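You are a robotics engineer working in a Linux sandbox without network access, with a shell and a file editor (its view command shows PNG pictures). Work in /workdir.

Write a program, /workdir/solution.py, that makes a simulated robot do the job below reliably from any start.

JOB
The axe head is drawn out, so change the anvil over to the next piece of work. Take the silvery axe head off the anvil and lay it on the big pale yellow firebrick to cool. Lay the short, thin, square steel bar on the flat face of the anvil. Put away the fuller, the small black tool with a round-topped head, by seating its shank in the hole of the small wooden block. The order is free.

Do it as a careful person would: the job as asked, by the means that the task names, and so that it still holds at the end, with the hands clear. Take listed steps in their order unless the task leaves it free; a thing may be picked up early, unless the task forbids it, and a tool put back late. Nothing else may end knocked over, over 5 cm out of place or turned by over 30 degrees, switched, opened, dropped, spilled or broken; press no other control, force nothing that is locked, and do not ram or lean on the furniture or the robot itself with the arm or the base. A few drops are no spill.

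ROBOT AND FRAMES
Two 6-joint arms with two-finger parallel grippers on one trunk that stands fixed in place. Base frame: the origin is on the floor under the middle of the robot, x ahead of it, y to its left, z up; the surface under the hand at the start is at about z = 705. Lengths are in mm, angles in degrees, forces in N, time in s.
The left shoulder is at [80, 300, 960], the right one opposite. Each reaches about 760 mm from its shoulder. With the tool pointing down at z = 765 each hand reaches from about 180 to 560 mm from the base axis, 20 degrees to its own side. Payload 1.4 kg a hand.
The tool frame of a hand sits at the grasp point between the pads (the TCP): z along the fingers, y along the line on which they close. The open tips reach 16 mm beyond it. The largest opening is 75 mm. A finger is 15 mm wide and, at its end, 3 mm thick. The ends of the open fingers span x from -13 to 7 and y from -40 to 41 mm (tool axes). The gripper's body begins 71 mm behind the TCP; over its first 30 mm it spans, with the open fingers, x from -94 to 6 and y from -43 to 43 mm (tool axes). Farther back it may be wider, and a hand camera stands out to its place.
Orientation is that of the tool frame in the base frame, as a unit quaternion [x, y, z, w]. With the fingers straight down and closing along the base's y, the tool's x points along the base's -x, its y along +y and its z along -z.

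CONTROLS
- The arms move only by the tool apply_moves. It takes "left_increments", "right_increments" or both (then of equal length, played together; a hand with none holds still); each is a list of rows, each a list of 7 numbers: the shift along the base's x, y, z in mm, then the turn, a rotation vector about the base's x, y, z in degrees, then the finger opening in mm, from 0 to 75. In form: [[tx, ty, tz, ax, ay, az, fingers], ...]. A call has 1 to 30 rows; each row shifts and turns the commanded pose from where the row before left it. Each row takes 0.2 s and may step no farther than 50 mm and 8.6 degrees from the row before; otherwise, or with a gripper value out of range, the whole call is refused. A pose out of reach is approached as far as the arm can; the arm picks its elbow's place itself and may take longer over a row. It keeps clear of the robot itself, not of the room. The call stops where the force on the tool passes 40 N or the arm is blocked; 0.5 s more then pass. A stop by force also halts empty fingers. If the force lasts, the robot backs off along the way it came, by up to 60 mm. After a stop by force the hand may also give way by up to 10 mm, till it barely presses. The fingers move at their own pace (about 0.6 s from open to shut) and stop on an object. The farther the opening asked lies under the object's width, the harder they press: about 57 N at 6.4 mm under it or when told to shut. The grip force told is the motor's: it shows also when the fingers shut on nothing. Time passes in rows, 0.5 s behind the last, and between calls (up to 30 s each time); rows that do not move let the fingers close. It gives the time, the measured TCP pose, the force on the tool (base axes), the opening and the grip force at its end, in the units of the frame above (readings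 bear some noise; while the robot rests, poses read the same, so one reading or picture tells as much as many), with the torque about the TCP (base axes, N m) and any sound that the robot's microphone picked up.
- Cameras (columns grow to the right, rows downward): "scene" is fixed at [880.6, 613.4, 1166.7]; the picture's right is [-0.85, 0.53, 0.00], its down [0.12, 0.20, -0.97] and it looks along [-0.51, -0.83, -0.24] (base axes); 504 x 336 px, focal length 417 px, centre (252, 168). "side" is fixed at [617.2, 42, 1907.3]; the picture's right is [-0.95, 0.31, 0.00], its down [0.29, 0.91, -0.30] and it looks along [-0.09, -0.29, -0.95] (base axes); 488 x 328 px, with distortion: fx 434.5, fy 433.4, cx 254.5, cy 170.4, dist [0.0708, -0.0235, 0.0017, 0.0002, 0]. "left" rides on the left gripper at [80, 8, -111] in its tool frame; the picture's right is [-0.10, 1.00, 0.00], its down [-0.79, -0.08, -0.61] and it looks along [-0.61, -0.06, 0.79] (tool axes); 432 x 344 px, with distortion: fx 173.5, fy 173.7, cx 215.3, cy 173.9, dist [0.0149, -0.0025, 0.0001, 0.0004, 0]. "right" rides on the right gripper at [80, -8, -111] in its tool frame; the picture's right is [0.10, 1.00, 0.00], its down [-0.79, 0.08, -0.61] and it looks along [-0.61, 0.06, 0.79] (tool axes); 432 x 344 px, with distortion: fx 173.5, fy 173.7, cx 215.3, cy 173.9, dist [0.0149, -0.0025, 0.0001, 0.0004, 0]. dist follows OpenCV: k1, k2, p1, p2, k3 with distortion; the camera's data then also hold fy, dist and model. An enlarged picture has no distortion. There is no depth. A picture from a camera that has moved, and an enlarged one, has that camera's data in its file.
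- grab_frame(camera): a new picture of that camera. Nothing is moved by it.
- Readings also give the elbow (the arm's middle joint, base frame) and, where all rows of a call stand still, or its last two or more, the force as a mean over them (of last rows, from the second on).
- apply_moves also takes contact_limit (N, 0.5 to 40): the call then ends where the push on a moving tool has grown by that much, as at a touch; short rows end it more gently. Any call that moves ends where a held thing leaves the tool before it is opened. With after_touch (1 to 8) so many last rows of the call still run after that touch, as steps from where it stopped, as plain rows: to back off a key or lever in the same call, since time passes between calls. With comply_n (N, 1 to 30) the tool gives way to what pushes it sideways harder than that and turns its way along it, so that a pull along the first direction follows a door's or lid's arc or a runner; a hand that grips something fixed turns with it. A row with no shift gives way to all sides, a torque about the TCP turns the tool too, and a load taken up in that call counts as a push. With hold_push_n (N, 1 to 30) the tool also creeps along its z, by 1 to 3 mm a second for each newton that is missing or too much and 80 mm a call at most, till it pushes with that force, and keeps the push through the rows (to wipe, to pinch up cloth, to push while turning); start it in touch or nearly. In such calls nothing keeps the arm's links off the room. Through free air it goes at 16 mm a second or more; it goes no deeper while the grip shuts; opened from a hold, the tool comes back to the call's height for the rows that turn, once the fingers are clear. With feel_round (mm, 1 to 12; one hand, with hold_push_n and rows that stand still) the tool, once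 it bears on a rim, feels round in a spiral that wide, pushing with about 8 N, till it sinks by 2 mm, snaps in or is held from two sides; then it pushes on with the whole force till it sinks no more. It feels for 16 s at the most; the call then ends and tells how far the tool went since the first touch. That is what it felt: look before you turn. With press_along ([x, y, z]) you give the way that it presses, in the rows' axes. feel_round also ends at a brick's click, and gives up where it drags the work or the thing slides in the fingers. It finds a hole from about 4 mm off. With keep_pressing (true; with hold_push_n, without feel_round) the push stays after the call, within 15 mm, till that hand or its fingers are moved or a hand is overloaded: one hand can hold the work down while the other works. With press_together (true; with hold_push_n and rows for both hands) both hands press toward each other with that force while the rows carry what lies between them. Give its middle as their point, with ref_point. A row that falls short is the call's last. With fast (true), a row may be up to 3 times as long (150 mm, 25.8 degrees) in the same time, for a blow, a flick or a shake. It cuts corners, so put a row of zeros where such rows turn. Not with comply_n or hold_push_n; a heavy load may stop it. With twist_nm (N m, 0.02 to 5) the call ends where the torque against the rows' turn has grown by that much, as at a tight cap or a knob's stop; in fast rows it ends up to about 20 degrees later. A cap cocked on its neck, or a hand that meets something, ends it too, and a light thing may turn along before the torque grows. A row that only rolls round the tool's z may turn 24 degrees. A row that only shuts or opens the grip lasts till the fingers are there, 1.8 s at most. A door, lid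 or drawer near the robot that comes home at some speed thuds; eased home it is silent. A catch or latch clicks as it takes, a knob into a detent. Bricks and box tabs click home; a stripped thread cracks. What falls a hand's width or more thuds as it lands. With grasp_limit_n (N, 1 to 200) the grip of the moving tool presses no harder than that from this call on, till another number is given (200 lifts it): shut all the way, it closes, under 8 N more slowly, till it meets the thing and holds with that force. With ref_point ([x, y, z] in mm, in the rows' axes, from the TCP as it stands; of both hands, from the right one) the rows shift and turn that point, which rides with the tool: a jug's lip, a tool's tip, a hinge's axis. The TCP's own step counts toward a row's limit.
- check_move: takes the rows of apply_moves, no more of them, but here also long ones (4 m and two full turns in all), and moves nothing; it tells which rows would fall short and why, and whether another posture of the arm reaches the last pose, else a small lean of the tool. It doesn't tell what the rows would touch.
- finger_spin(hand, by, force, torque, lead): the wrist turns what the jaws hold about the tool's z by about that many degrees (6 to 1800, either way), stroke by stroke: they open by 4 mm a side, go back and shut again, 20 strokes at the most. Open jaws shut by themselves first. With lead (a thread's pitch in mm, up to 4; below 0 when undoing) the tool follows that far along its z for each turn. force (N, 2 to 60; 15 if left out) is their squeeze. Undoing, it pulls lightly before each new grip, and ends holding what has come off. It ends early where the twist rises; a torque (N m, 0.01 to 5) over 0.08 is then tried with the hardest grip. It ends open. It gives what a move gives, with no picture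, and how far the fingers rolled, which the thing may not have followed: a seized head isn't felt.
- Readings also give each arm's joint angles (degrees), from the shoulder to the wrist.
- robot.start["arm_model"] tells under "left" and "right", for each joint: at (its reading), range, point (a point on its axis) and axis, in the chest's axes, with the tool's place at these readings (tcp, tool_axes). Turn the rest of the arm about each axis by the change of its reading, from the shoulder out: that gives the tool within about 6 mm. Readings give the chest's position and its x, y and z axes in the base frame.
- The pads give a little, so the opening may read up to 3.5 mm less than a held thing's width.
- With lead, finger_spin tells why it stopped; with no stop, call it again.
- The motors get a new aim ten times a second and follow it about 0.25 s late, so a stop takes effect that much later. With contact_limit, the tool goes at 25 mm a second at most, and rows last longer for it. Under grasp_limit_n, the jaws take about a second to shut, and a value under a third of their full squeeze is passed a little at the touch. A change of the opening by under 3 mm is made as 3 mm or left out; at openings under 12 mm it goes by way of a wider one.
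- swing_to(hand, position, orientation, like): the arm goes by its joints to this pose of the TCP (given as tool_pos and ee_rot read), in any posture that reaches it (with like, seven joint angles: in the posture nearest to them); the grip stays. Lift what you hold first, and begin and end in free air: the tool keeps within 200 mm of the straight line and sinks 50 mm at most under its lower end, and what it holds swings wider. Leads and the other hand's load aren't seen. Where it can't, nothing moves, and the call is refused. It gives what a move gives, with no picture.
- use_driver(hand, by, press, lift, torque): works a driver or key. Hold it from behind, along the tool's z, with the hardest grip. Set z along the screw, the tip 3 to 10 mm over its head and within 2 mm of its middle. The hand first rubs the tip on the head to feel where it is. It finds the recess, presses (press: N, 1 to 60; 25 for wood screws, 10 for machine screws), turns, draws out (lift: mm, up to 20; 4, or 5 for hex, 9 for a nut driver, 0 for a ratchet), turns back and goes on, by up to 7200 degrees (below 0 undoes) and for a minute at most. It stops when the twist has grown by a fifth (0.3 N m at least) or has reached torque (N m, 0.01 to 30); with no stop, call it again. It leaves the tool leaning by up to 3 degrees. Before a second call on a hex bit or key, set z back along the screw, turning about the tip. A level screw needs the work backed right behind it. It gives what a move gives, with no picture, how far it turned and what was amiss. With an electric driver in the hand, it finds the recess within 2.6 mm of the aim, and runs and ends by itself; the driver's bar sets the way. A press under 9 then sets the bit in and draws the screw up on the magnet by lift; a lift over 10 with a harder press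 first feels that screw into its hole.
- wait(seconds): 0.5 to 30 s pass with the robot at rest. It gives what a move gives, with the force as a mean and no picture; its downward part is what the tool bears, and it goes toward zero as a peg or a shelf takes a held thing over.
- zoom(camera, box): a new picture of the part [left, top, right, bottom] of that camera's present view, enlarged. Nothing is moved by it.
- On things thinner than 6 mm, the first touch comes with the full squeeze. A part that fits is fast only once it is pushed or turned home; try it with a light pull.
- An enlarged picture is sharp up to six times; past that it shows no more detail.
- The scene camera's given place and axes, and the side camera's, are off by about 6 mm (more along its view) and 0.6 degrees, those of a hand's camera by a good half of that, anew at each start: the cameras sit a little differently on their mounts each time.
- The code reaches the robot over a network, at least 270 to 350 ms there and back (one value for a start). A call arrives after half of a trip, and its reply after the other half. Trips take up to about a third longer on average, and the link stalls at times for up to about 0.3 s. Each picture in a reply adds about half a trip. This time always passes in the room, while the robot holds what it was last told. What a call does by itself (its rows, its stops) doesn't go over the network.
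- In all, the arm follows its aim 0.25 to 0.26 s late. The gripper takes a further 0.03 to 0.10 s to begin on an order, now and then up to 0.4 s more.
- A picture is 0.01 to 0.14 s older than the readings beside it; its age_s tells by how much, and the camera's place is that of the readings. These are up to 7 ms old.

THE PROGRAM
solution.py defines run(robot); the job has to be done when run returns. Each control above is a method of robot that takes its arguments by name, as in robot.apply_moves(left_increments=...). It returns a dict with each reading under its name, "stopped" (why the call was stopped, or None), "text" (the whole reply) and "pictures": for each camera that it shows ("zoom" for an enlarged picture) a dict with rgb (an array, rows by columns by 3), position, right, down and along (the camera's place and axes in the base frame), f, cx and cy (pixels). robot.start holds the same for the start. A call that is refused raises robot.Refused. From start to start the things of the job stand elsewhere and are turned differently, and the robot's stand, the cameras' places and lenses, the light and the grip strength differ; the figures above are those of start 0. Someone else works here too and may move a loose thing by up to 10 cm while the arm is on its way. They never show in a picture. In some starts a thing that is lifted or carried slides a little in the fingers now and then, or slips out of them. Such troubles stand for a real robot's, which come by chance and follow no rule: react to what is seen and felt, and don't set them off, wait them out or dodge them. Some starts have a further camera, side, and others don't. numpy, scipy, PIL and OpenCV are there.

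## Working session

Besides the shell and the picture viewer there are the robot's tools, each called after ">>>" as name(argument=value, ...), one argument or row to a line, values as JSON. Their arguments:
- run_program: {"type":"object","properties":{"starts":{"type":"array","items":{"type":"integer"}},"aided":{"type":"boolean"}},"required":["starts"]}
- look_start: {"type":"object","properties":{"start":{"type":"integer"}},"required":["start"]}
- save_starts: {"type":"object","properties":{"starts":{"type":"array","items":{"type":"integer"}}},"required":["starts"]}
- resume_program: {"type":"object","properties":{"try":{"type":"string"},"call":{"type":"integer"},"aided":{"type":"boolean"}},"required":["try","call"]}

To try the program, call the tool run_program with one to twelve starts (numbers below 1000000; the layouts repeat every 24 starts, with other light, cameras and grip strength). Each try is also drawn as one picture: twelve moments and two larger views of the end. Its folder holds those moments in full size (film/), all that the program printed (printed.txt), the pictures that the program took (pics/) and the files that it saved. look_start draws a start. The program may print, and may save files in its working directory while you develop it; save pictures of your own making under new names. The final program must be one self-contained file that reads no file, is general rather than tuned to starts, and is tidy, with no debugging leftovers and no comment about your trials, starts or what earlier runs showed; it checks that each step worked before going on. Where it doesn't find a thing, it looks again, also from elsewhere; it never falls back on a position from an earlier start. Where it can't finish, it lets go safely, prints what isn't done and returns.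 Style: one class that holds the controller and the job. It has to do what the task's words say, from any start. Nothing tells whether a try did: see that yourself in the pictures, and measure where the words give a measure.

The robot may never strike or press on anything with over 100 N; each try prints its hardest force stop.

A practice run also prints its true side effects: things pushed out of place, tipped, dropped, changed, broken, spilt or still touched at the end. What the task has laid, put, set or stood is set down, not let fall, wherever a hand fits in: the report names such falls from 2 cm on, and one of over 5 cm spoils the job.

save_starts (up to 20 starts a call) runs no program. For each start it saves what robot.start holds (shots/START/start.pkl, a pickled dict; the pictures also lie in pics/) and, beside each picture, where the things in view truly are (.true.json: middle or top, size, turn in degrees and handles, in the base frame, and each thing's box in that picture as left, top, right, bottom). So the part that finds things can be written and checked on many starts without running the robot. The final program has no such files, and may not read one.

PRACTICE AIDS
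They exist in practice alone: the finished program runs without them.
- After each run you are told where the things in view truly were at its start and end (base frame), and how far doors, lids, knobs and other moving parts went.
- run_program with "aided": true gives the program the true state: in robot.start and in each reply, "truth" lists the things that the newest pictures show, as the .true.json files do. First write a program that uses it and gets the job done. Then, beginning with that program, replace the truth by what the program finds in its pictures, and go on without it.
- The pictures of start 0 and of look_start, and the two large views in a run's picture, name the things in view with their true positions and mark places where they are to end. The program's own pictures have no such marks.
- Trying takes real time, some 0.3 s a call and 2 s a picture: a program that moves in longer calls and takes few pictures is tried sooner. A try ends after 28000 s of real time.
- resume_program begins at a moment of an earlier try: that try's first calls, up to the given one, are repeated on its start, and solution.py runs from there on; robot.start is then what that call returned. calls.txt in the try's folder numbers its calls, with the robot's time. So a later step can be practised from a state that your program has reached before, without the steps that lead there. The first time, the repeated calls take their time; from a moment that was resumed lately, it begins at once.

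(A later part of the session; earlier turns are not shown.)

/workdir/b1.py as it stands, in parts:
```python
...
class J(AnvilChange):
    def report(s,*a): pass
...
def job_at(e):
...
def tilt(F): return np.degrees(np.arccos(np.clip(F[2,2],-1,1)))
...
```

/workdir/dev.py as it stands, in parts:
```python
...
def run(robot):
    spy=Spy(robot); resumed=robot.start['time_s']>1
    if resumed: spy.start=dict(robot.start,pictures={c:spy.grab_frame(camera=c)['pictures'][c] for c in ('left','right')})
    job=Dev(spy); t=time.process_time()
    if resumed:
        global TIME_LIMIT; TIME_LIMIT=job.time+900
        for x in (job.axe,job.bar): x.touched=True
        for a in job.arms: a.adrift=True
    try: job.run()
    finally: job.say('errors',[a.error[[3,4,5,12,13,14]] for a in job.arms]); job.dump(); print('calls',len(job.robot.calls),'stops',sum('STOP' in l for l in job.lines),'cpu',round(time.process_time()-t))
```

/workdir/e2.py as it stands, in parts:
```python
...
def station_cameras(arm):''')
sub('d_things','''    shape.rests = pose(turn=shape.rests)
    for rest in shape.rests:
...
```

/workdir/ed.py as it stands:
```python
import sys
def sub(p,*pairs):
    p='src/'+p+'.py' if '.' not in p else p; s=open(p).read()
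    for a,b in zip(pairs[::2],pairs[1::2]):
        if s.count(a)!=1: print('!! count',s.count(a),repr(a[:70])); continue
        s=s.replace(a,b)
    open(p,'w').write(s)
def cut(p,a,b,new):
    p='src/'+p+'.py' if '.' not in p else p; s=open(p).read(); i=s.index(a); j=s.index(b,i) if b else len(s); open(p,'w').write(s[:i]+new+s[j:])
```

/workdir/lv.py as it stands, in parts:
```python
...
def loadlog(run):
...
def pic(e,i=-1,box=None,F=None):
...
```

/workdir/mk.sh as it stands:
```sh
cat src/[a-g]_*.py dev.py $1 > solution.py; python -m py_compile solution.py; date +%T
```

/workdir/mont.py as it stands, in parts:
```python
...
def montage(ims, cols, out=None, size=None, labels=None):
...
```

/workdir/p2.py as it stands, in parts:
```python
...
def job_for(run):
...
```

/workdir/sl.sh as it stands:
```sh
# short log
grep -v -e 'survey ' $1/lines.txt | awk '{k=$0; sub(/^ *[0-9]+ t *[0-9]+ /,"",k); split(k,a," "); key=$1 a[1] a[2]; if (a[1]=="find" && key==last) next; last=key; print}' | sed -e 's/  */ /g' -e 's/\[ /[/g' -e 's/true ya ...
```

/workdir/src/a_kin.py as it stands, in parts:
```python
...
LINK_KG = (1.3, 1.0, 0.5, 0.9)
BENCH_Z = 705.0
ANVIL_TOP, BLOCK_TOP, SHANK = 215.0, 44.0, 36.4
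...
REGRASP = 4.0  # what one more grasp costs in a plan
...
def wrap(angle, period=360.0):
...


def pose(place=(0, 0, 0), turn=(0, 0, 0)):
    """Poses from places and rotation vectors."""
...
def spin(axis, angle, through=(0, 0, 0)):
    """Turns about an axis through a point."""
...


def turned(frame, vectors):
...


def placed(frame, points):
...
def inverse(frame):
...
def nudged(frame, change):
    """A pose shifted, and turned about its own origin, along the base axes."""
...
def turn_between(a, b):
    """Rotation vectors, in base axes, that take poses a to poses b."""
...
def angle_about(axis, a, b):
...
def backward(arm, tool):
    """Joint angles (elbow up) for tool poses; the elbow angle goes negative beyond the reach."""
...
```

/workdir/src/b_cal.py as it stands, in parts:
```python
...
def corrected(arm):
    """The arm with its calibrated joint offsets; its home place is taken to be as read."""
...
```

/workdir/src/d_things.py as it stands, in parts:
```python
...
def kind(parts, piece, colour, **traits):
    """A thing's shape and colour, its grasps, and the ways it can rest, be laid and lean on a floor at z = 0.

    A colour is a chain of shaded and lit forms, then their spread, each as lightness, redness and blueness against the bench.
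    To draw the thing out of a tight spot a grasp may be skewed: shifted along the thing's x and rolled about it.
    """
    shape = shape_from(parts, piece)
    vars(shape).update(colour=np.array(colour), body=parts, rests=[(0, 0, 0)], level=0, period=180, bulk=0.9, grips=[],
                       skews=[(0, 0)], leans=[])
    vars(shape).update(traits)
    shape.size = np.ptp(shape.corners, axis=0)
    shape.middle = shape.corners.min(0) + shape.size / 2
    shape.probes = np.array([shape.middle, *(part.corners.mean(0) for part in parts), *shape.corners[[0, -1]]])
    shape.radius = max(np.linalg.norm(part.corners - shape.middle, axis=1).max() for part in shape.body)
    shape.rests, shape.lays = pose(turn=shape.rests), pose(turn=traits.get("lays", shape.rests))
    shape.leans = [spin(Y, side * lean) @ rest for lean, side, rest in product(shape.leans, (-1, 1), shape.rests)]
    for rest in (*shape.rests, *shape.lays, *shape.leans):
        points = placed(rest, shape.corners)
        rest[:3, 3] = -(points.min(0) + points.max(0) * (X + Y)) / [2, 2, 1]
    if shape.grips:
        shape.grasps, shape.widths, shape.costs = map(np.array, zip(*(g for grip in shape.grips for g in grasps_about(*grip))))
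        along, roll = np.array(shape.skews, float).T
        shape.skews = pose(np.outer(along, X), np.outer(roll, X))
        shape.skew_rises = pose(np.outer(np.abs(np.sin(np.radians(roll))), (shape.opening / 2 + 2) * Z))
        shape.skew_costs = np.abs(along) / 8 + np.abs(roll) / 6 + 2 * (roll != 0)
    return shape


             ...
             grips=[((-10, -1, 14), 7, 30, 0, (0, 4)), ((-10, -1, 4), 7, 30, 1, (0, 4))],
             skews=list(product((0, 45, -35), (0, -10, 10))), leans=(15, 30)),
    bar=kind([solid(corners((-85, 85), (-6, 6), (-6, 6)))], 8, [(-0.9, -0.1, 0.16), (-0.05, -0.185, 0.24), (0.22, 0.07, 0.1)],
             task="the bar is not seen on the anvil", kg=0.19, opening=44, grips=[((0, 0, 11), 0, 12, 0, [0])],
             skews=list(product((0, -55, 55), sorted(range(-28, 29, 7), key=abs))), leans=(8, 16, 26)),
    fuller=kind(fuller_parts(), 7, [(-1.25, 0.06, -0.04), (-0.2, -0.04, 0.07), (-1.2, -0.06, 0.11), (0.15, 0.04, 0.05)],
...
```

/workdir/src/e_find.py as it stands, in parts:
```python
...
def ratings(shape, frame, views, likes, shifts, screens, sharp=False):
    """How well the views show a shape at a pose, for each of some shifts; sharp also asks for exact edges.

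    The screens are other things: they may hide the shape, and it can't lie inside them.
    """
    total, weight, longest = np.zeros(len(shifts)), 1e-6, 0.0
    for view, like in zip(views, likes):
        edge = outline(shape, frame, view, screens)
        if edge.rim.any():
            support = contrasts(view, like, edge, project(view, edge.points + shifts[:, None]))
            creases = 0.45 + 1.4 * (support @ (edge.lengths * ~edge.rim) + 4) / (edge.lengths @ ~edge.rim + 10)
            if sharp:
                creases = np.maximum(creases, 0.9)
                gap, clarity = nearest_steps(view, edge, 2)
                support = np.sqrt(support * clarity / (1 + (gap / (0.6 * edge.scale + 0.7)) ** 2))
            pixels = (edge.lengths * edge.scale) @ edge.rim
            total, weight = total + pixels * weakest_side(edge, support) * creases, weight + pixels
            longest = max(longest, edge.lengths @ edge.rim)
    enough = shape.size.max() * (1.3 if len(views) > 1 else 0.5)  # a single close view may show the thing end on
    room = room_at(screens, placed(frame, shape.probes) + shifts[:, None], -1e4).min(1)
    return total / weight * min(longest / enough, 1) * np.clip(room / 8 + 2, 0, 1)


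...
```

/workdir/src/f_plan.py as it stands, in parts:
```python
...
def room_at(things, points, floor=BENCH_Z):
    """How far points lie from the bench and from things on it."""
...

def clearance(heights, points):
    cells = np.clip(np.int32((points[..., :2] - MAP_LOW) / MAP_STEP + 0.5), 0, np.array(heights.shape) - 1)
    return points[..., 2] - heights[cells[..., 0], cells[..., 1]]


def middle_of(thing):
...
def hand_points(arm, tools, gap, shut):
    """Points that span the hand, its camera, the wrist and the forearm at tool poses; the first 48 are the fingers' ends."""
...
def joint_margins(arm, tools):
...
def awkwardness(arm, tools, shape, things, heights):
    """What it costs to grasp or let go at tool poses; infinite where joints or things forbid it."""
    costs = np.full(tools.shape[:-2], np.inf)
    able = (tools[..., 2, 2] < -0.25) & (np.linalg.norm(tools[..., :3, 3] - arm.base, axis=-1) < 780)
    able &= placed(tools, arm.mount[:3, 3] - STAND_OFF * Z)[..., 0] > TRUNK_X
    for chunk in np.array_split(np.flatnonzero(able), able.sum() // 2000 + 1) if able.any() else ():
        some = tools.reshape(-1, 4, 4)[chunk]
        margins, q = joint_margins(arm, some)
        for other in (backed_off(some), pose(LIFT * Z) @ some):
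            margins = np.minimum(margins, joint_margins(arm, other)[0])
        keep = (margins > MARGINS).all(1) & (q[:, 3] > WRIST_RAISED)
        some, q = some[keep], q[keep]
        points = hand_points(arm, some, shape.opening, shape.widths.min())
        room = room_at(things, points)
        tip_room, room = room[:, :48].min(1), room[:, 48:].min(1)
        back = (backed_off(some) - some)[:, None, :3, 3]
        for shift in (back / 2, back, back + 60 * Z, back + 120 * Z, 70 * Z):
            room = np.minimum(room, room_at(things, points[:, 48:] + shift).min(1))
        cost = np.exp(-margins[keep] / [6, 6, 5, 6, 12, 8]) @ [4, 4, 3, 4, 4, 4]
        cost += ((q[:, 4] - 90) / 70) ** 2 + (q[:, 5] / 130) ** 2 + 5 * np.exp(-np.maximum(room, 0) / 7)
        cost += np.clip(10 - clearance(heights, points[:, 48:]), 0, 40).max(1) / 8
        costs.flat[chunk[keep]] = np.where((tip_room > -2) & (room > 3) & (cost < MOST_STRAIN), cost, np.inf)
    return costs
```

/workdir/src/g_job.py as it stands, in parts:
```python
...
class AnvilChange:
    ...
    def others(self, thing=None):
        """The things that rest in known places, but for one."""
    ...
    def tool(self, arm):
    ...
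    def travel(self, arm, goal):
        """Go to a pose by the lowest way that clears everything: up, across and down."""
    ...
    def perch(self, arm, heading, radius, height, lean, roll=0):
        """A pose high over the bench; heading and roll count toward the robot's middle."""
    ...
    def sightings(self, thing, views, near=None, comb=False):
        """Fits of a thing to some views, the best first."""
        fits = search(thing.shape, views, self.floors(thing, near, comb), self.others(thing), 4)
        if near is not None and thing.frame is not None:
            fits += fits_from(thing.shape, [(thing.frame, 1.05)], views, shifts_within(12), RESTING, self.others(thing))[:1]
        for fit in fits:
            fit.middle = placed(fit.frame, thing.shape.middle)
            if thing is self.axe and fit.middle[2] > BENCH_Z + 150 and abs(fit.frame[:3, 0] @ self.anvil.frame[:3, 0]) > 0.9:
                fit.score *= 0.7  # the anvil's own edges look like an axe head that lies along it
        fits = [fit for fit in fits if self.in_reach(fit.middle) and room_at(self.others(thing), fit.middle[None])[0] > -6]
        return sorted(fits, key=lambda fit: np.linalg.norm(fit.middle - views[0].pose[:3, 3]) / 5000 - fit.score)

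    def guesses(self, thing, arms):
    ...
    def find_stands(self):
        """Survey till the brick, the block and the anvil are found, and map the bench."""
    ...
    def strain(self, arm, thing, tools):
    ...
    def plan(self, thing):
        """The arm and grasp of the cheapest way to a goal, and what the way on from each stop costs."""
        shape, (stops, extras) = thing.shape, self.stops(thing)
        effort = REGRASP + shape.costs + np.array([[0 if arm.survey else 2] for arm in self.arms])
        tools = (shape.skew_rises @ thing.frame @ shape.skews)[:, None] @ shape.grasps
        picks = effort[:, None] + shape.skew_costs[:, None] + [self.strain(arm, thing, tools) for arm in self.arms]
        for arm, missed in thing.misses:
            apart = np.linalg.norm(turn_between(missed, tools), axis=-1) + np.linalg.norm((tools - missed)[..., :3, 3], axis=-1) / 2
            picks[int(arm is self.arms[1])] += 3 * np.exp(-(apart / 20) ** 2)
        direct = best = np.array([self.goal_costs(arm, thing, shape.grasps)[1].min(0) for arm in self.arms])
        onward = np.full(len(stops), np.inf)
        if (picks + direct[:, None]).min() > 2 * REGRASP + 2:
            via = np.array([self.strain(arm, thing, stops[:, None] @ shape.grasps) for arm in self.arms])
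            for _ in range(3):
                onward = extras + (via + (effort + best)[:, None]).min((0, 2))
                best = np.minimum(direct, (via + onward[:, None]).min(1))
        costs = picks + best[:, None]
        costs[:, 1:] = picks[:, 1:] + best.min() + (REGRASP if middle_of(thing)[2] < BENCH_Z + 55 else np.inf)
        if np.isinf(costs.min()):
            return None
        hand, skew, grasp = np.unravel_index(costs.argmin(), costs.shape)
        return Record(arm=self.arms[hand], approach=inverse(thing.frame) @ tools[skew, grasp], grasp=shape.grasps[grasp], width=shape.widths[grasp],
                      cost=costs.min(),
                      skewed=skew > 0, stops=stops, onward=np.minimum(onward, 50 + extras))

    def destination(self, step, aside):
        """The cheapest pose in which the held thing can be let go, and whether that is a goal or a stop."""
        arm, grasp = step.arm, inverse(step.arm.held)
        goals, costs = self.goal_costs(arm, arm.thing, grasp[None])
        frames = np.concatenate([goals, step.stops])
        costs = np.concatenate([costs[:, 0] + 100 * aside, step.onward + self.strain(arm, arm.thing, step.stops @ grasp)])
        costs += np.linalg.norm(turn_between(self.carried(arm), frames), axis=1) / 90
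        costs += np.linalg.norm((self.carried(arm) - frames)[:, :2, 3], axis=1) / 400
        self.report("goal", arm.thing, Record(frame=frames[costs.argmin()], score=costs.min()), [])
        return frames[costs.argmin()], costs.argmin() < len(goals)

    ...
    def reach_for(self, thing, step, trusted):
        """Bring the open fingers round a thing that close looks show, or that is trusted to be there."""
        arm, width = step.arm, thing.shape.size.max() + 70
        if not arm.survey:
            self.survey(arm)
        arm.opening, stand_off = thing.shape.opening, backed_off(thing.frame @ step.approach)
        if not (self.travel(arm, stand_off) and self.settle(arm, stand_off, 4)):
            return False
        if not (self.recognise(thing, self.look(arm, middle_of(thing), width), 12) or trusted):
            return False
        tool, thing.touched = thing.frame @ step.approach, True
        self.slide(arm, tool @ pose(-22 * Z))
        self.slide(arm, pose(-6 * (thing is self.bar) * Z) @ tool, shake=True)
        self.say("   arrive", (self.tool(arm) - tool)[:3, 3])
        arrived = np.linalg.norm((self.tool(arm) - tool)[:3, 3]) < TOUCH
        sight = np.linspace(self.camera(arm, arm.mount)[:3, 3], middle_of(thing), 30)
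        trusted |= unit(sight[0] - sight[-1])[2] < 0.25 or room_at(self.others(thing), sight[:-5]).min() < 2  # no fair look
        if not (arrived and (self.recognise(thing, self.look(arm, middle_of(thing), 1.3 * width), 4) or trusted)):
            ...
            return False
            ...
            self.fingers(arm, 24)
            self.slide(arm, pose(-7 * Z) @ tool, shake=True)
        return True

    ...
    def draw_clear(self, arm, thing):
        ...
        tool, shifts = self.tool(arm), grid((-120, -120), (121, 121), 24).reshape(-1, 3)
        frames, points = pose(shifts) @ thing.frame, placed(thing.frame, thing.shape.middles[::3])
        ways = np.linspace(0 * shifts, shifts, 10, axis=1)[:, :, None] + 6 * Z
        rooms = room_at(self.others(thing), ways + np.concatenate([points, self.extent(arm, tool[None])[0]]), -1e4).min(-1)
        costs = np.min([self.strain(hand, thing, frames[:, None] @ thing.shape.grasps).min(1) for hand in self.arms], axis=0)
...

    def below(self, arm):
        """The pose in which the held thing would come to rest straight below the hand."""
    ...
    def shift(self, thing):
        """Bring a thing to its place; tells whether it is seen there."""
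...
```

>>> resume_program(
  try="017_start18",
  call=101,
  aided=true,
)

```text
start 18: the program ran to its end; ended at 826 s after 121 calls; force stops 0; side effects: none; picture: runs/020_start18/film.png
truly, at the start (base frame, mm): axe head forging middle [712.0, -335.0, 926.0], turned -169.0 degrees; yellow firebrick middle [495.0, -141.0, 737.0], turned -135.0 degrees; short square bar middle [580.0, -453.0, 711.0], turned -45.0 degrees; anvil face top [682.0, -331.0, 920.0], turned -79.0 degrees; bottom fuller middle [537.0, 85.0, 740.0], turned -90.0 degrees; hole in the wooden block top [460.0, -389.0, 714.0], turned -135.0 degrees; lid middle [385.0, -470.0, 781.0], turned -135.0 degrees; borax tub middle [385.0, -470.0, 744.0], turned -135.0 degrees; cross-pein hammer middle [665.0, 396.0, 721.0], turned -135.0 degrees; oil tin lid middle [477.0, -598.0, 910.0], turned -135.0 degrees; quench oil tin middle [477.0, -598.0, 800.0], turned -135.0 degrees; ball-pein hammer middle [154.0, -115.0, 717.0], turned -135.0 degrees; forge door middle [166.0, -661.0, 887.0], turned to 0.0 degrees (shut 0.0, open 100.0)
truly, at the end (base frame, mm): axe head forging middle [490.0, -150.0, 781.0], turned -137.0 degrees; yellow firebrick middle [495.0, -141.0, 737.0], turned -135.0 degrees; short square bar middle [679.0, -332.0, 926.0], turned -170.0 degrees; anvil face top [682.0, -331.0, 920.0], turned -79.0 degrees; bottom fuller middle [461.0, -389.0, 749.0], turned -135.0 degrees; cross-pein hammer middle [665.0, 396.0, 721.0], turned -135.0 degrees; lid middle [385.0, -470.0, 781.0], turned -135.0 degrees; oil tin lid middle [477.0, -598.0, 910.0], turned -135.0 degrees; borax tub middle [385.0, -470.0, 744.0], turned -135.0 degrees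; quench oil tin middle [477.0, -598.0, 800.0], turned -135.0 degrees; forge door middle [166.0, -661.0, 887.0], turned to 0.0 degrees (shut 0.0, open 100.0)
truly, parts that move: forge door turns from 0 (shut) to 100 (open) degrees: 0 at the start, 0 to 0 on the way, 0 at the end
calls 121 stops 0 cpu 159
```

```bash
cd /workdir; sh sl.sh runs/020_start18 140 | grep -v -e 'miss False' -e ' goal ' -e lag -e arrive | head -40
```

```text
 miss True [-0.2 0.8 -3.2 -0. 0.7 0.1]
 22 t 432 find brick [493.9 -141.8 736.3] y 45 t 0 s 0.95 err [-1.1 -0.8 -0.7] T -135 t 0
 26 t 440 find axe [487.9 -151.1 779.4] y 43 t 3 s 0.59 err [-2.1 -1.1 -1.6] T -137 t 4
 30 t 461 find bar [539.6 -343.3 739.4] y -131 t 21 s 0.77 err [-1.4 -0.3 0.4] T -131 t 91
 30 t 461 plan right bar [541.4 -339.8 759. ] y -127 t 150 s 4.54 ch [0. -0. 0.] [-0. 0. -0.]
 33 t 481 rec bar [538.1 -343.9 742.5] y -130 t 21 s 0.57 err [-2.9 -0.9 3.5] T -131 t 91
 36 t 493 rec bar [537.8 -344.5 739.5] y -130 t 21 s 0.50 err [-3.2 -1.5 0.5] T -131 t 91
 38 t 500 grasp bar [539.8 -343.3 736.8] y -131 t 21 s 0.00 gaps [24.1, 75.1]
 42 t 508 held bar [537.2 -344.3 765.8] y -130 t 22 s 0.00 err [-1.8 -0.3 -0.2] T -131 t 84 ch [-0.7 0.4 2. ] [-0.4 0.9 0.1]
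 side step [-15. -15. 0.]
 46 t 526 held bar [678.5 -332. 1021. ] y -169 t 1 s 0.00 err [0.5 2. -4. ] T -169 t 88 ch [0.2 -0.1 1.9] [0. -0.1 0.1]
 51 t 550 laid bar [678.8 -331.6 923.9] y -169 t 1 s 0.00 gaps [11.3, 75.1]
 58 t 565 find bar [679.9 -332.7 924.8] y 10 t 0 s 0.94 err [0.9 -0.7 -1.2] T -170 t 90
 62 t 578 find fuller [536.6 85.7 740.6] y -180 t 0 s 0.89 err [-0.4 0.7 0.6] T -90 t 0
 62 t 578 plan right fuller [558.8 85.8 727. ] y -180 t 135 s 7.92 ch [-0. 0. -0.] [-0. -0. -0.]
 65 t 597 rec fuller [538.5 83.6 740.8] y 180 t 0 s 0.92 err [1.5 -1.4 0.8] T -90 t 0
 69 t 611 rec fuller [539.1 83.9 740.4] y 180 t 0 s 0.66 err [2.1 -1.1 0.4] T -90 t 0
 69 t 611 grasp fuller [538.2 82.8 741. ] y -180 t 0 s 0.00 gaps [75.1, 75.1]
 73 t 619 held fuller [536.3 80.9 760.8] y -180 t 1 s 0.00 err [2.3 -0.1 1.8] T -90 t 1 ch [-0.7 0.8 -0.1] [-0. -0.7 -0.1]
 77 t 640 rec block [458.2 -391.5 726.2] y -135 t 0 s 0.67
 78 t 640 held fuller [457.8 -386.4 851.7] y 135 t 0 s 0.00 err [-0.2 -1.4 0.7] T -135 t 1 ch [1.9 -0.1 -1.6] [-0.3 0.4 -0.3]
 81 t 650 held fuller [456.6 -391.2 799.2] y 134 t 2 s 0.00 err [-0.4 -2.2 1.2] T -135 t 1 ch [-1.7 -0.9 0.4] [-0.1 -1.4 1.1]
 81 t 650 rec block [458.8 -391.1 726.9] y -135 t 0 s 0.62
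 end [-1.1 -0.7 15. ]
 84 t 661 held fuller [452.8 -388.2 788. ] y 135 t 5 s 0.00 err [-1.2 -0.2 -0. ] T -135 t 2 ch [2.3 0.2 0.4] [0.1 5.4 -0.5]
 84 t 661 rec block [458.9 -390.7 726.7] y -135 t 0 s 0.67
 end [-9.5 2.6 4.1]
 87 t 673 held fuller [458. -391.9 790.7] y 135 t 5 s 0.00 err [2. -2.9 -0.3] T -135 t 4 ch [-2.6 0.4 1.9] [0.5 -4.7 0.1]
 87 t 673 rec block [459.1 -390.6 726.8] y -135 t 0 s 0.64
 end [1.5 -3.1 6.6]
 91 t 690 held fuller [454. -389. 790.5] y 135 t 0 s 0.00 err [1. -3. 0.5] T -135 t 1 ch [0.2 0.1 -1.1] [-0.5 -0.1 -0.3]
 91 t 690 rec block [458.9 -390.8 726.8] y -135 t 0 s 0.72
 end [-5.2 0.6 6.3]
 depth [0.4 -0.4 -12.4]
 seated [2.4 -0.3 -29.8]
 97 t 717 laid fuller [461.8 -391.3 754.1] y 135 t 1 s 0.00 gaps [39.7, 75.1]
104 t 738 find fuller [460. -389.3 750.6] y 135 t 1 s 0.66 err [-1. -0.3 1.6] T -135 t 0
108 t 758 find brick [494.2 -141.3 735.8] y 45 t 0 s 0.66 err [-0.8 -0.3 -1.2] T -135 t 0
112 t 766 find axe [488.2 -150.9 778.6] y 43 t 3 s 0.59 err [-1.8 -0.9 -2.4] T -137 t 4
116 t 792 find bar [679.9 -333. 924.9] y 10 t 0 s 0.90 err [0.9 -1. -1.1] T -170 t 90
```

>>> resume_program(
  try="017_start18",
  call=75,
  aided=true,
)

```text
start 18: the program ran to its end; ended at 610 s after 86 calls; force stops 0; side effects: none; picture: runs/021_start18/film.png
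truly, at the start (base frame, mm): axe head forging middle [712.0, -335.0, 926.0], turned -169.0 degrees; yellow firebrick middle [495.0, -141.0, 737.0], turned -135.0 degrees; short square bar middle [580.0, -453.0, 711.0], turned -45.0 degrees; anvil face top [682.0, -331.0, 920.0], turned -79.0 degrees; bottom fuller middle [537.0, 85.0, 740.0], turned -90.0 degrees; hole in the wooden block top [460.0, -389.0, 714.0], turned -135.0 degrees; lid middle [385.0, -470.0, 781.0], turned -135.0 degrees; borax tub middle [385.0, -470.0, 744.0], turned -135.0 degrees; cross-pein hammer middle [665.0, 396.0, 721.0], turned -135.0 degrees; oil tin lid middle [477.0, -598.0, 910.0], turned -135.0 degrees; quench oil tin middle [477.0, -598.0, 800.0], turned -135.0 degrees; ball-pein hammer middle [154.0, -115.0, 717.0], turned -135.0 degrees; forge door middle [166.0, -661.0, 887.0], turned to 0.0 degrees (shut 0.0, open 100.0)
truly, at the end (base frame, mm): axe head forging middle [490.0, -150.0, 781.0], turned -137.0 degrees; yellow firebrick middle [495.0, -141.0, 737.0], turned -135.0 degrees; short square bar middle [543.0, -535.0, 711.0], turned -49.0 degrees; anvil face top [682.0, -331.0, 920.0], turned -79.0 degrees; bottom fuller middle [460.0, -389.0, 749.0], turned -135.0 degrees; hole in the wooden block top [460.0, -389.0, 714.0], turned -135.0 degrees; cross-pein hammer middle [665.0, 396.0, 721.0], turned -135.0 degrees; lid middle [385.0, -470.0, 781.0], turned -135.0 degrees; oil tin lid middle [477.0, -598.0, 910.0], turned -135.0 degrees; borax tub middle [385.0, -470.0, 744.0], turned -135.0 degrees; quench oil tin middle [477.0, -598.0, 800.0], turned -135.0 degrees; forge door middle [166.0, -661.0, 887.0], turned to 0.0 degrees (shut 0.0, open 100.0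)
truly, parts that move: forge door turns from 0 (shut) to 100 (open) degrees: 0 at the start, 0 to 0 on the way, 0 at the end; calliper leg turns from 0 (shut) to 60 (open) degrees: 0 at the start, 0 to 0 on the way, 0 at the end
Not done: the bar is not seen on the anvil.
calls 86 stops 0 cpu 141
```

```bash
cd /workdir; sh sl.sh runs/021_start18 140 | grep -e bar -e draw; grep survey runs/021_start18/lines.txt | cut -c1-150; cat > p7.py <<'EOF'
exec(open('b1.py').read().split("\nif __name__")[0])
log,d=loadlog('021_start18'); e=[e for e in log if e.name=='bar' and e.what=='find'][0]
e2=[x for x in log if x.call>e.call][0]; j=job_at(e2); j.unknown=d['unknown']
for a,b in zip(j.arms,d['arms']): a.error=b.error; a.actual=corrected(a)
t=j.bar; sh=t.shape; print(t.frame[:3,3], j.tin.frame[:3,3])
tools=(sh.skew_rises@t.frame@sh.skews)[:,None]@sh.grasps
sk=list(product((0, -55, 55), sorted(range(-28, 29, 7), key=abs)))
for caps in ((-99,(2,)*6,99),(-72,(2,2,2,5,4,4),13)):
    WRIST_RAISED,MARGINS,MOST_STRAIN=caps
    c=j.strain(j.arms[0],t,tools); print([(s,round(x,1),backward(j.arms[0],T[k]).round().tolist()) for s,x,k,T in zip(sk,c.min(1),c.argmin(1),tools) if x<99])
montage([pic(e,i) for i in range(2)],2,'pics/a.png')
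EOF
python p7.py
```

```text
 30 t 376 find bar [540. -533.9 715.9] y 131 t 7 s 0.72 err [-3. 1.1 4.9] T -49 t 0
 81 t 579 find bar [541.4 -536.4 716.9] y 131 t 7 s 0.79 err [-1.6 -1.4 5.9] T -49 t 0
 18 t 305 survey     brick  [ 494.1 -140.9  736.9] yaw 45 tilt 0 s 0.96  err [-0.9  0.1 -0.1] true yaw -135 tilt 0
 18 t 305 survey     block  [ 457.7 -388.7  729.6] yaw 45 tilt 0 s 0.50
 18 t 305 survey     anvil  [ 666.3 -283.7  921.5] yaw -79 tilt 0 s 0.59
 18 t 305 survey     tub    [ 384.  -469.5  782.9] yaw 116 tilt 0 s 0.55  err [-1.   0.5  1.9] true yaw -135 tilt 0
 18 t 305 survey     tin    [ 474.6 -596.   807. ] yaw 33 tilt 0 s 0.41  err [-2.4  2.   7. ] true yaw -135 tilt 0
 18 t 305 survey     axe    [ 488.1 -150.3  780.3] yaw 43 tilt 3 s 0.46  err [-1.9 -0.3 -0.7] true yaw -137 tilt 4
 18 t 305 survey     bar    [ 538.1 -532.1  717.6] yaw 131 tilt 7 s 0.53  err [-4.9  2.9  6.6] true yaw -49 tilt 0
 18 t 305 survey     fuller [536.   86.2 741.9] yaw 178 tilt 0 s 0.68  err [-1.   1.2  1.9] true yaw -90 tilt 0
[ 540.04 -533.94  715.88] [ 474.44 -595.91  708.98]
[]
[]
```

View /workdir/pics/a.png

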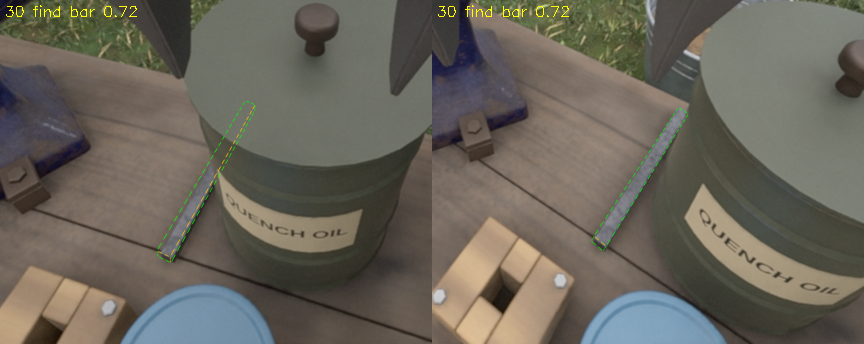

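```bash
cd /workdir && cat > p8.py <<'EOF'
exec(open('p2.py').read().split("\nif __name__")[0])
import copy
rng=np.random.default_rng(int(sys.argv[1]))
def grasps(alongs,rolls,yaws,op):
    return np.array([pose(a*X+(op/2+2)*abs(np.sin(np.radians(r)))*Z,y*Z)@spin(X,r)@pose(11*Z)@spin(Y,an)@spin(Z,f) for a,r,y,an,f in product(alongs,rolls,yaws,range(110,251,5),(0,180))])
R=range(-28,29,7); R2=(-28,-14,0,14,28)
sets=dict(mid=(grasps([0],[0],[0],44),44),now=(grasps([0,-55,55],R,[0],44),44),end=(grasps([0,-40,40,-72,72],R2,[0],44),44),yaw=(grasps([-72,72],R2,[-24,24],44),44),
  op32=(grasps([0,-40,40,-72,72],R2,[0],32),32),yaw40=(grasps([-72,72],R2,[-40,40],44),44))
for run in [RUNS[int(a)] for a in sys.argv[2:]]:
    j=job_for(run); j.axe.frame=j.brick.frame@pose(64*Z); F0=j.bar.frame; res=[]; sh=j.bar.shape
    pts=np.array([(x,y,0) for x in range(-85,86,10) for y in (-6,6)])
    while len(res)<70:
        r=rng.uniform(50,100); F=nudged(F0,np.array([*(turned(spin(Z,rng.random()*360),r*X)),0,0,rng.uniform(-10,10)]))
        p=placed(F,pts); b=j.brick.frame[:3,3]
        if room_at(j.others(j.bar),p+[0,0,10]).min()<5 or ((p[:,0]-b[0]+495)-(p[:,1]-b[1]-141)).max()>1235: continue
        j.bar.frame=nudged(F,np.array([*rng.normal(0,3,2),0,0,0,0])); r=[]
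        for G,op in sets.values(): sh.opening=op; r.append(j.strain(j.arms[0],j.bar,j.bar.frame@G).min())
        res.append(r)
    res=np.array(res); print(run,list(sets)); print((res<99).mean(0).round(2).tolist(),'cum',(np.minimum.accumulate(res,1)<99).mean(0).round(2).tolist(),flush=True)
EOF
(timeout 560 python p8.py 0 0 > o0.txt 2>&1 &) ; timeout 560 python p8.py 1 1 4 > o1.txt 2>&1; cat o0.txt o1.txt
```

```text
009_start1 ['mid', 'now', 'end', 'yaw', 'op32', 'yaw40']
[0.43, 0.97, 1.0, 0.97, 1.0, 1.0] cum [0.43, 0.97, 1.0, 1.0, 1.0, 1.0]
009_start2 ['mid', 'now', 'end', 'yaw', 'op32', 'yaw40']
[0.43, 0.99, 1.0, 0.99, 1.0, 0.97] cum [0.43, 0.99, 1.0, 1.0, 1.0, 1.0]
009_start14 ['mid', 'now', 'end', 'yaw', 'op32', 'yaw40']
[0.41, 0.96, 0.96, 0.97, 0.99, 0.96] cum [0.41, 0.96, 0.97, 0.97, 1.0, 1.0]
```

```bash
cd /workdir && python - <<'EOF'
from ed import *
sub('d_things','''skews=list(product((0, -55, 55), sorted(range(-28, 29, 7), key=abs))), leans''','''skews=list(product((0, -40, 40, -70, 70), (0, -9, 9, -18, 18, -27, 27))), leans''')
sub('g_job','''                fit.score *= 0.7  # the anvil's own edges look like an axe head that lies along it
''','''                fit.score *= 0.7  # the anvil's own edges look like an axe head that lies along it
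            if thing.shape.leans and abs(fit.frame[2, 0]) > 0.07 and not propped(thing.shape, fit.frame, self.others(thing)):
                fit.score *= 0.7
''')
sub('f_plan','''def clearance(heights, points):''','''def propped(shape, frame, things):
    """Whether one of some things lies close under a shape."""
    room, lowered = (room_at(things, placed(frame, shape.middles) - drop * Z, NO_FLOOR) for drop in (0, 14))
    return ((room > 0) & (lowered < 0)).any()


def clearance(heights, points):''')
sub('e_find','shifts[:, None], -1e4)','shifts[:, None], NO_FLOOR)')
sub('g_job','[0]]), -1e4)','[0]]), NO_FLOOR)')
sub('a_kin','BENCH_Z = 705.0','BENCH_Z, NO_FLOOR = 705.0, -1e4')
sub('dev.py','for x in (job.axe,job.bar): x.touched=True','for x in (job.axe,job.bar): x.touched=True\n        job.fuller=job.axe')
EOF
sed -i '/job.fuller=job.axe/d' dev.py
sh mk.sh; cat > p7.py <<'EOF'
exec(open('b1.py').read().split("\nif __name__")[0])
for run in ('020_start18','021_start18'):
    log,d=loadlog(run); e=[e for e in log if e.name=='bar' and e.what=='find'][0]
    j=job_at(e); j.unknown=d['unknown']; j.bar.touched=True
    for a,b in zip(j.arms,d['arms']): a.error=b.error; a.actual=corrected(a)
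    j.arms[0].survey=[1]
    t=j.bar; t0=time.time(); f=j.sightings(t,e.views,middle_of(t)); print([(x.middle.round().tolist(),round(tilt(x.frame)),round(x.score,2)) for x in f[:3]],time.time()-t0)
    t.frame=f[0].frame; t0=time.time(); s=j.plan(t); print(s and (s.cost,s.skewed,(s.approach@inverse(s.grasp))[:3,3],turn_between(s.grasp,s.approach),backward(s.arm,t.frame@s.approach)),time.time()-t0)
EOF
python p7.py
```

```text
10:15:54
[([540.0, -344.0, 739.0], 21, np.float64(0.76)), ([547.0, -343.0, 733.0], 25, np.float64(0.6)), ([551.0, -352.0, 712.0], 0, np.float64(0.49))] 5.0555596351623535
(np.float64(4.675726221287054), np.False_, array([ 0., -0.,  0.]), array([-0.,  0., -0.]), array([ -8.45,  49.29,  90.28,  20.75,  67.14, -55.97])) 2.625375986099243
[([540.0, -535.0, 716.0], 7, np.float64(0.71)), ([542.0, -536.0, 709.0], 0, np.float64(0.68)), ([542.0, -538.0, 718.0], 10, np.float64(0.46))] 4.503905296325684
(np.float64(25.66864830750001), np.True_, array([70.48, -1.19, 10.82]), array([27.,  0., -0.]), array([-11.32,  49.85, 100.33,   0.65, 127.62,  18.27])) 3.9851646423339844
```

```bash
cd /workdir && sed -i 's/abs(fit.frame\[2, 0\]) > 0.07 and not propped/abs(fit.frame[2, 2]) < 0.998 and not propped/' src/g_job.py && sh mk.sh && python p7.py
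```

```text
10:16:22
[([540.0, -344.0, 739.0], 21, np.float64(0.76)), ([547.0, -343.0, 733.0], 25, np.float64(0.6)), ([551.0, -352.0, 712.0], 0, np.float64(0.49))] 4.469549894332886
(np.float64(4.675726221287054), np.False_, array([ 0., -0.,  0.]), array([-0.,  0., -0.]), array([ -8.45,  49.29,  90.28,  20.75,  67.14, -55.97])) 2.4272375106811523
[([542.0, -536.0, 709.0], 0, np.float64(0.68)), ([540.0, -535.0, 716.0], 7, np.float64(0.5)), ([542.0, -538.0, 718.0], 10, np.float64(0.46))] 3.6840462684631348
None 3.0132665634155273
```

```bash
cd /workdir && cat >> p7.py <<'EOF'
sh=t.shape; arm=j.arms[0]
def grasps(alongs,rolls,yaws,op):
    L=list(product(alongs,rolls,yaws,range(110,251,5),(0,180)))
    return L,np.array([pose(a*X+(op/2+2)*abs(np.sin(np.radians(r)))*Z,y*Z)@spin(X,r)@pose(11*Z)@spin(Y,an)@spin(Z,f) for a,r,y,an,f in L])
for op in (44,32):
  for yaw in (0,-20,20,-35,35):
    L,G=grasps((40,70,76),range(-36,37,9),[yaw],op); T=t.frame@G; sh.opening=op
    c=j.strain(arm,t,T); m,q=joint_margins(arm,T); ok=(m>4).all(1)
    pts=hand_points(arm,T[ok],op,12); rooms=np.array([room_at([o],pts,NO_FLOOR) for o in j.others(t)]+[pts[...,2]-705]); rooms[:,:,:48]+=5
    k=rooms.min((0,2)).argmax(); print(op,yaw,'best',round(c.min(),1),L[c.argmin()],(c<99).sum(),'| roomiest',np.array(L)[ok][k].tolist(),[(n,round(r.min()),int(r.argmin())) for n,r in zip([o.name for o in j.others(t)]+['floor'],rooms[:,k]) if r.min()<15])
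EOF
python p7.py | tail -10
```

```text
44 0 best 3.1 (76, 36, 0, 200, 180) 1 | roomiest [70, 36, 0, 200, 180] [('floor', 3, 27)]
44 -20 best 4.2 (76, 36, -20, 220, 180) 2 | roomiest [70, 36, -20, 220, 180] [('block', 5, 127), ('floor', 4, 27)]
44 20 best 0.7 (70, 27, 20, 190, 180) 11 | roomiest [70, 18, 20, 180, 180] [('tin', 7, 49), ('floor', 4, 27)]
44 -35 best inf (40, -36, -35, 110, 0) 0 | roomiest [70, 27, -35, 220, 180] [('block', 3, 125), ('tin', 6, 53), ('floor', 3, 27)]
44 35 best 1.2 (76, 18, 35, 185, 180) 13 | roomiest [70, 36, 35, 180, 180] [('block', 8, 79), ('floor', 4, 27)]
32 0 best 3.2 (76, 36, 0, 200, 180) 1 | roomiest [76, 27, 0, 190, 180] [('tin', 5, 53), ('floor', 3, 27)]
32 -20 best inf (40, -36, -20, 110, 0) 0 | roomiest [70, 36, -20, 215, 180] [('block', 10, 123), ('floor', 3, 27)]
32 20 best 0.6 (70, 27, 20, 190, 180) 14 | roomiest [70, 18, 20, 180, 180] [('tin', 10, 102), ('floor', 4, 27)]
32 -35 best inf (40, -36, -35, 110, 0) 0 | roomiest [76, 27, -35, 215, 180] [('block', 11, 125), ('tin', 3, 53), ('floor', 3, 27)]
32 35 best 0.8 (40, 36, 35, 190, 180) 19 | roomiest [70, 36, 35, 180, 180] [('block', 8, 79), ('floor', 4, 27)]
```

```bash
cd /workdir && python - <<'EOF'
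from ed import *
sub('d_things','''skews=list(product((0, -40, 40, -70, 70), (0, -9, 9, -18, 18, -27, 27))), leans''','''skews=list(product((0, -40, 40, -68, 68), (0, -13, 13, -26, 26), (0, -22, 22))), leans''',
'''skews=list(product((0, 45, -35), (0, -10, 10))), leans''','''skews=list(product((0, 45, -35), (0, -10, 10), [0])), leans''',
'''skews=[(0, 0)], leans''','''skews=[(0, 0, 0)], leans''',
'''        along, roll = np.array(shape.skews, float).T
        shape.skews = pose(np.outer(along, X), np.outer(roll, X))
''','''        along, roll, yaw = np.array(shape.skews, float).T
        shape.skews = pose(np.outer(along, X), np.outer(yaw, Z)) @ spin(X, roll)
''','''np.abs(along) / 8 + np.abs(roll) / 6 + 2 * (roll != 0)''','''np.abs(along) / 25 + (roll / 15) ** 2 + np.abs(yaw) / 15''',
'''shifted along the thing's x and rolled about it.''','''shifted along the thing's x, rolled about it, and yawed.''')
sub('g_job','''(REGRASP if middle_of(thing)[2] < BENCH_Z + 55 else np.inf)''','''(2 * REGRASP if middle_of(thing)[2] < BENCH_Z + 55 else np.inf)''',
'''        frames, points = pose(shifts) @ thing.frame, placed(thing.frame, thing.shape.middles[::3])
''','''        gripped = spin(Z, wrap(angle_about(Z, thing.frame[:3, 1], tool[:3, 1]), 180), tool[:3, 3]) @ thing.frame
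        frames, points = pose(shifts) @ gripped, placed(gripped, thing.shape.middles[::3])
''',
'''pose(-7 * Z) @ tool, shake=True)''','''pose(-(10 if step.skewed else 7) * Z) @ tool, shake=True)''')
EOF
sh mk.sh; python p7.py 2>&1 | head -4
```

```text
10:17:48
[([540.0, -344.0, 739.0], 21, np.float64(0.76)), ([547.0, -343.0, 733.0], 25, np.float64(0.6)), ([551.0, -352.0, 712.0], 0, np.float64(0.49))] 4.535052299499512
(np.float64(4.675726221287054), np.False_, array([ 0., -0.,  0.]), array([-0.,  0., -0.]), array([ -8.45,  49.29,  90.28,  20.75,  67.14, -55.97])) 3.060668468475342
[([542.0, -536.0, 709.0], 0, np.float64(0.68)), ([540.0, -535.0, 716.0], 7, np.float64(0.5)), ([542.0, -538.0, 718.0], 10, np.float64(0.46))] 3.9181387424468994
(np.float64(19.874738174020404), np.True_, array([68.  , -0.  , 10.52]), array([25.68,  4.99, 21.62]), array([-13.88,  67.93,  59.62,  47.94, 117.39,   9.89])) 3.1194357872009277
```

```bash
cd /workdir && python - <<'EOF'
from ed import *
sub('dev.py','''    try: job.run()
''','''    try:
        if resumed: job.bar.touched=False; job.find_stands(); print(job.shift(job.bar))
        else: job.run()
''')
EOF
sh mk.sh
```

```text
10:18:18
```

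>>> resume_program(
  try="017_start18",
  call=75,
  aided=true,
)

```text
start 18: the program ran to its end; ended at 548 s after 75 calls; force stops 0; side effects: none; picture: runs/022_start18/film.png
truly, at the start (base frame, mm): axe head forging middle [712.0, -335.0, 926.0], turned -169.0 degrees; yellow firebrick middle [495.0, -141.0, 737.0], turned -135.0 degrees; short square bar middle [580.0, -453.0, 711.0], turned -45.0 degrees; anvil face top [682.0, -331.0, 920.0], turned -79.0 degrees; bottom fuller middle [537.0, 85.0, 740.0], turned -90.0 degrees; hole in the wooden block top [460.0, -389.0, 714.0], turned -135.0 degrees; lid middle [385.0, -470.0, 781.0], turned -135.0 degrees; borax tub middle [385.0, -470.0, 744.0], turned -135.0 degrees; cross-pein hammer middle [665.0, 396.0, 721.0], turned -135.0 degrees; oil tin lid middle [477.0, -598.0, 910.0], turned -135.0 degrees; quench oil tin middle [477.0, -598.0, 800.0], turned -135.0 degrees; ball-pein hammer middle [154.0, -115.0, 717.0], turned -135.0 degrees; forge door middle [166.0, -661.0, 887.0], turned to 0.0 degrees (shut 0.0, open 100.0)
truly, at the end (base frame, mm): axe head forging middle [490.0, -150.0, 781.0], turned -137.0 degrees; yellow firebrick middle [495.0, -141.0, 737.0], turned -135.0 degrees; short square bar middle [677.0, -337.0, 926.0], turned 104.0 degrees; anvil face top [682.0, -331.0, 920.0], turned -79.0 degrees; bottom fuller middle [537.0, 85.0, 740.0], turned -90.0 degrees; hole in the wooden block top [460.0, -389.0, 714.0], turned -135.0 degrees; cross-pein hammer middle [665.0, 396.0, 721.0], turned -135.0 degrees; lid middle [385.0, -470.0, 781.0], turned -135.0 degrees; oil tin lid middle [477.0, -598.0, 910.0], turned -135.0 degrees; quench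 oil tin middle [477.0, -598.0, 800.0], turned -135.0 degrees
truly, parts that move: forge door turns from 0 (shut) to 100 (open) degrees: 0 at the start, 0 to 0 on the way, 0 at the end
True
calls 75 stops 0 cpu 62
```

```bash
cd /workdir; sh sl.sh runs/022_start18 150 | grep -v -e 'miss False' -e lag
```

```text
 miss True [0.5 2.9 -5.4 0.4 0.7 0.2]
 23 t 350 find bar [541.4 -535.6 710.2] y 131 t 0 s 0.76 err [-1.6 -0.6 -0.8] T -49 t 0
 23 t 350 plan right bar [497.8 -482.1 727.1] y 158 t 156 s 19.59 ch [68. -0. 5.4] [12.8 2.5 21.9]
 26 t 363 rec bar [544.7 -538.7 717.2] y 130 t 0 s 0.56 err [1.7 -3.7 6.2] T -49 t 0
 arrive [0.9 -0.6 -5. ]
 29 t 374 rec bar [545.5 -538.9 718. ] y 130 t 0 s 0.31 err [2.5 -3.9 7. ] T -49 t 0
 31 t 382 grasp bar [546.1 -539.8 710.1] y 130 t 1 s 0.00 gaps [23.8, 75.1]
 draw [0. 48. 0.] 1.7065189425880387
 41 t 409 find bar [553.2 -479.3 710.3] y 152 t 0 s 0.60 err [-0.8 -0.3 -0.7] T -28 t 0
 41 t 409 plan right bar [553.2 -479.3 722. ] y 152 t 150 s 9.02 ch [-0. -0. -0.] [0. 0. 0.]
 44 t 426 rec bar [552.8 -479. 711.5] y 152 t 0 s 0.56 err [-1.2 0. 0.5] T -28 t 0
 arrive [3.8 -2.3 -0.6]
 47 t 439 rec bar [552.7 -479. 711. ] y 151 t 0 s 0.49 err [-1.3 0. 0. ] T -28 t 0
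 49 t 446 grasp bar [557. -482. 711.] y 151 t 1 s 0.00 gaps [24.4, 75.1]
 53 t 454 held bar [551.6 -479.2 739.1] y 151 t 2 s 0.00 err [0.6 -1.2 3.1] T -28 t 1 ch [-3. -0.5 -1.4] [-1. -1.6 0.9]
 53 t 454 goal bar [667.2 -333.1 937.5] y -179 t 15 s 4.48
 56 t 464 held bar [666.2 -337.5 1033.5] y 179 t 25 s 0.00 err [0.2 1.5 4.5] T 0 t 19 ch [-1. 0.1 -2.8] [0.2 -3.8 0.6]
 56 t 464 goal bar [667.2 -333.1 937.5] y -79 t 15 s inf
 67 t 524 laid bar [669.1 -334.3 937.2] y -87 t 33 s 0.00 gaps [11.6, 75.1]
 75 t 547 find bar [679.3 -336.8 925.4] y 104 t 0 s 0.83 err [2.3 0.2 -0.6] T 104 t 0
errors [array([1.5, -0.3, 1.5, -1.2, -0.7, -2.5]), array([0., 0., 0., 0., 0., 0.])]
```

```bash
cd /workdir && python - <<'EOF'
from ed import *
sub('f_plan','''.max(1) / 8
''','''.max(1) / 8 + np.maximum(-2 - tip_room, 0) / 2
''','''(tip_room > -2) & (room > 3)''','''(tip_room > (-12 if arm.thing else -2)) & (room > 3)''')
sub('g_job','''        self.report("goal", arm.thing''','''        if np.isinf(costs.min()):
            return self.below(arm), False
        self.report("goal", arm.thing''')
EOF
sh mk.sh; cat > p9.py <<'EOF'
exec(open('b1.py').read().split("\nif __name__")[0])
log,d=loadlog('022_start18'); e=[e for e in log if e.what=='held'][-1]
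j=job_at(e); j.unknown=d['unknown']
for a,b in zip(j.arms,d['arms']): a.error=b.error; a.actual=corrected(a)
arm=j.arms[0]; v=e.views[0]; arm.q=v.q; arm.load=v.load; arm.thing=j.bar; arm.held=inverse(j.tool(arm))@e.frame; print(arm.held.round(2))
j.report=lambda w,t,f,v: print(f.frame[:3,3],tilt(f.frame),f.score)
stops,ex=j.stops(j.bar); s=Record(arm=arm,stops=stops,onward=50+ex)
for turn in (0,-10,10,-25,25,-50,50,-80,80):
    h=arm.held; arm.held=spin(Y,turn)@h; G,f=j.destination(s,False); print('  turn',turn,f,backward(arm,G@inverse(arm.held)).round()); arm.held=h
EOF
python p9.py
```

```text
10:27:00
[[ 0.91  0.02 -0.42  5.46]
 [ 0.02 -1.   -0.02 -0.08]
 [-0.42  0.01 -0.91  3.33]
 [ 0.    0.    0.    1.  ]]
[352. 108. 711.] 0.0 54.26043635709943
  turn 0 False [ 56.  58.  80.  20. 101.  23.]
[352. 108. 711.] 0.0 54.21181635851245
  turn -10 False [55. 66. 62. 39. 97. 23.]
[ 677.06 -331.26  935.38] 12.077023212842397 1.7639152444794541
  turn 10 True [-3. 50. 51. 32. 88. -4.]
[352. 108. 711.] 0.0 54.76769655139966
  turn -25 False [49. 74. 46. 60. 90. 78.]
[ 677.06 -331.26  929.29] 3.0770420199787716 0.2635761500683661
  turn 25 True [-3. 45. 66. 17. 87. -4.]
[352. 108. 711.] 0.0 56.6018765309074
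  turn -50 False [ 41.  66.  73.  37.  65. 102.]
[ 677.06 -331.26  929.29] 2.923009541612908 0.8066939343912023
  turn 50 True [ -4.  38.  93. -23.  85.  -3.]
  turn -80 False [-4. 45. 48. 37. 89. -3.]
  turn 80 False [-4. 44. 53. 33. 89. -3.]
```

```bash
cd /workdir && python - <<'EOF'
from ed import *
sub('dev.py','''        if resumed: job.bar.touched=False; job.find_stands(); print(job.shift(job.bar))
''','''        if resumed:
            a=job.arms[0]; a.opening=44.0
            for _ in range(3): print(job.travel(a,job.perch(a,-15,300,350,10)),a.q)
''')
EOF
sh mk.sh
```

```text
10:27:18
```

>>> resume_program(
  try="017_start18",
  call=221,
  aided=true,
)

```text
start 18: the program ran to its end; ended at 847 s after 11 calls; force stops 1, the hardest at 40 N; side effects: square bar was dropped, not set down; short square bar was let fall 18 cm into its place; picture: runs/023_start18/film.png
truly, at the start (base frame, mm): axe head forging middle [712.0, -335.0, 926.0], turned -169.0 degrees; yellow firebrick middle [495.0, -141.0, 737.0], turned -135.0 degrees; short square bar middle [580.0, -453.0, 711.0], turned -45.0 degrees; anvil face top [682.0, -331.0, 920.0], turned -79.0 degrees; bottom fuller middle [537.0, 85.0, 740.0], turned -90.0 degrees; hole in the wooden block top [460.0, -389.0, 714.0], turned -135.0 degrees; lid middle [385.0, -470.0, 781.0], turned -135.0 degrees; borax tub middle [385.0, -470.0, 744.0], turned -135.0 degrees; cross-pein hammer middle [665.0, 396.0, 721.0], turned -135.0 degrees; oil tin lid middle [477.0, -598.0, 910.0], turned -135.0 degrees; quench oil tin middle [477.0, -598.0, 800.0], turned -135.0 degrees; ball-pein hammer middle [154.0, -115.0, 717.0], turned -135.0 degrees; forge door middle [166.0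, -661.0, 887.0], turned to 0.0 degrees (shut 0.0, open 100.0)
truly, at the end (base frame, mm): axe head forging middle [490.0, -150.0, 781.0], turned -137.0 degrees; yellow firebrick middle [495.0, -141.0, 737.0], turned -135.0 degrees; short square bar middle [541.0, -343.0, 739.0], turned -131.0 degrees; anvil face top [682.0, -331.0, 920.0], turned -79.0 degrees; bottom fuller middle [537.0, 85.0, 740.0], turned -90.0 degrees; hole in the wooden block top [460.0, -389.0, 714.0], turned -135.0 degrees; lid middle [385.0, -470.0, 781.0], turned -135.0 degrees; cross-pein hammer middle [665.0, 396.0, 721.0], turned -135.0 degrees; quench oil tin middle [477.0, -598.0, 800.0], turned -135.0 degrees; oil tin lid middle [477.0, -598.0, 910.0], turned -135.0 degrees; second axe forging middle [861.0, -175.0, 717.0], turned -133.0 degrees; wire brush middle [884.0, -21.0, 725.0], turned -135.0 degrees
truly, parts that move: forge door turns from 0 (shut) to 100 (open) degrees: 0 at the start, 0 to 0 on the way, 0 at the end
False [ -1.6  59.  131.1 -90.2 114.4 112.1]
False [ -1.6  59.  131.1 -90.1 114.4 112.1]
False [ -1.6  59.  131.  -90.1 114.4 112.1]
calls 11 stops 0 cpu 0
```

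```bash
cd /workdir; cat runs/023_start18/lines.txt
```

```text
errors [array([0., 0., 0., 0., 0., 0.]), array([0., 0., 0., 0., 0., 0.])]
   STOP 3 'rm can: row 1 (row 1: joint 4 at its end (1 is at the shoulder); short by 17.0 mm and 4.0 '
   STOP 4 'rm can: row 1 (row 1: joint 4 at its end (1 is at the shoulder); short by 22.0 mm and 5.0 '
   STOP 6 'rm can: row 3 (row 3: joint 4 at its end (1 is at the shoulder); short by 3.0 mm and 0.0 d'
   STOP 7 'rm can: row 1 (row 1: joint 4 at its end (1 is at the shoulder); short by 22.0 mm and 5.0 '
   STOP 9 'rm can: row 3 (row 3: joint 4 at its end (1 is at the shoulder); short by 3.0 mm and 0.0 d'
   STOP 10 'rm can: row 1 (row 1: joint 4 at its end (1 is at the shoulder); short by 22.0 mm and 5.0 '
```

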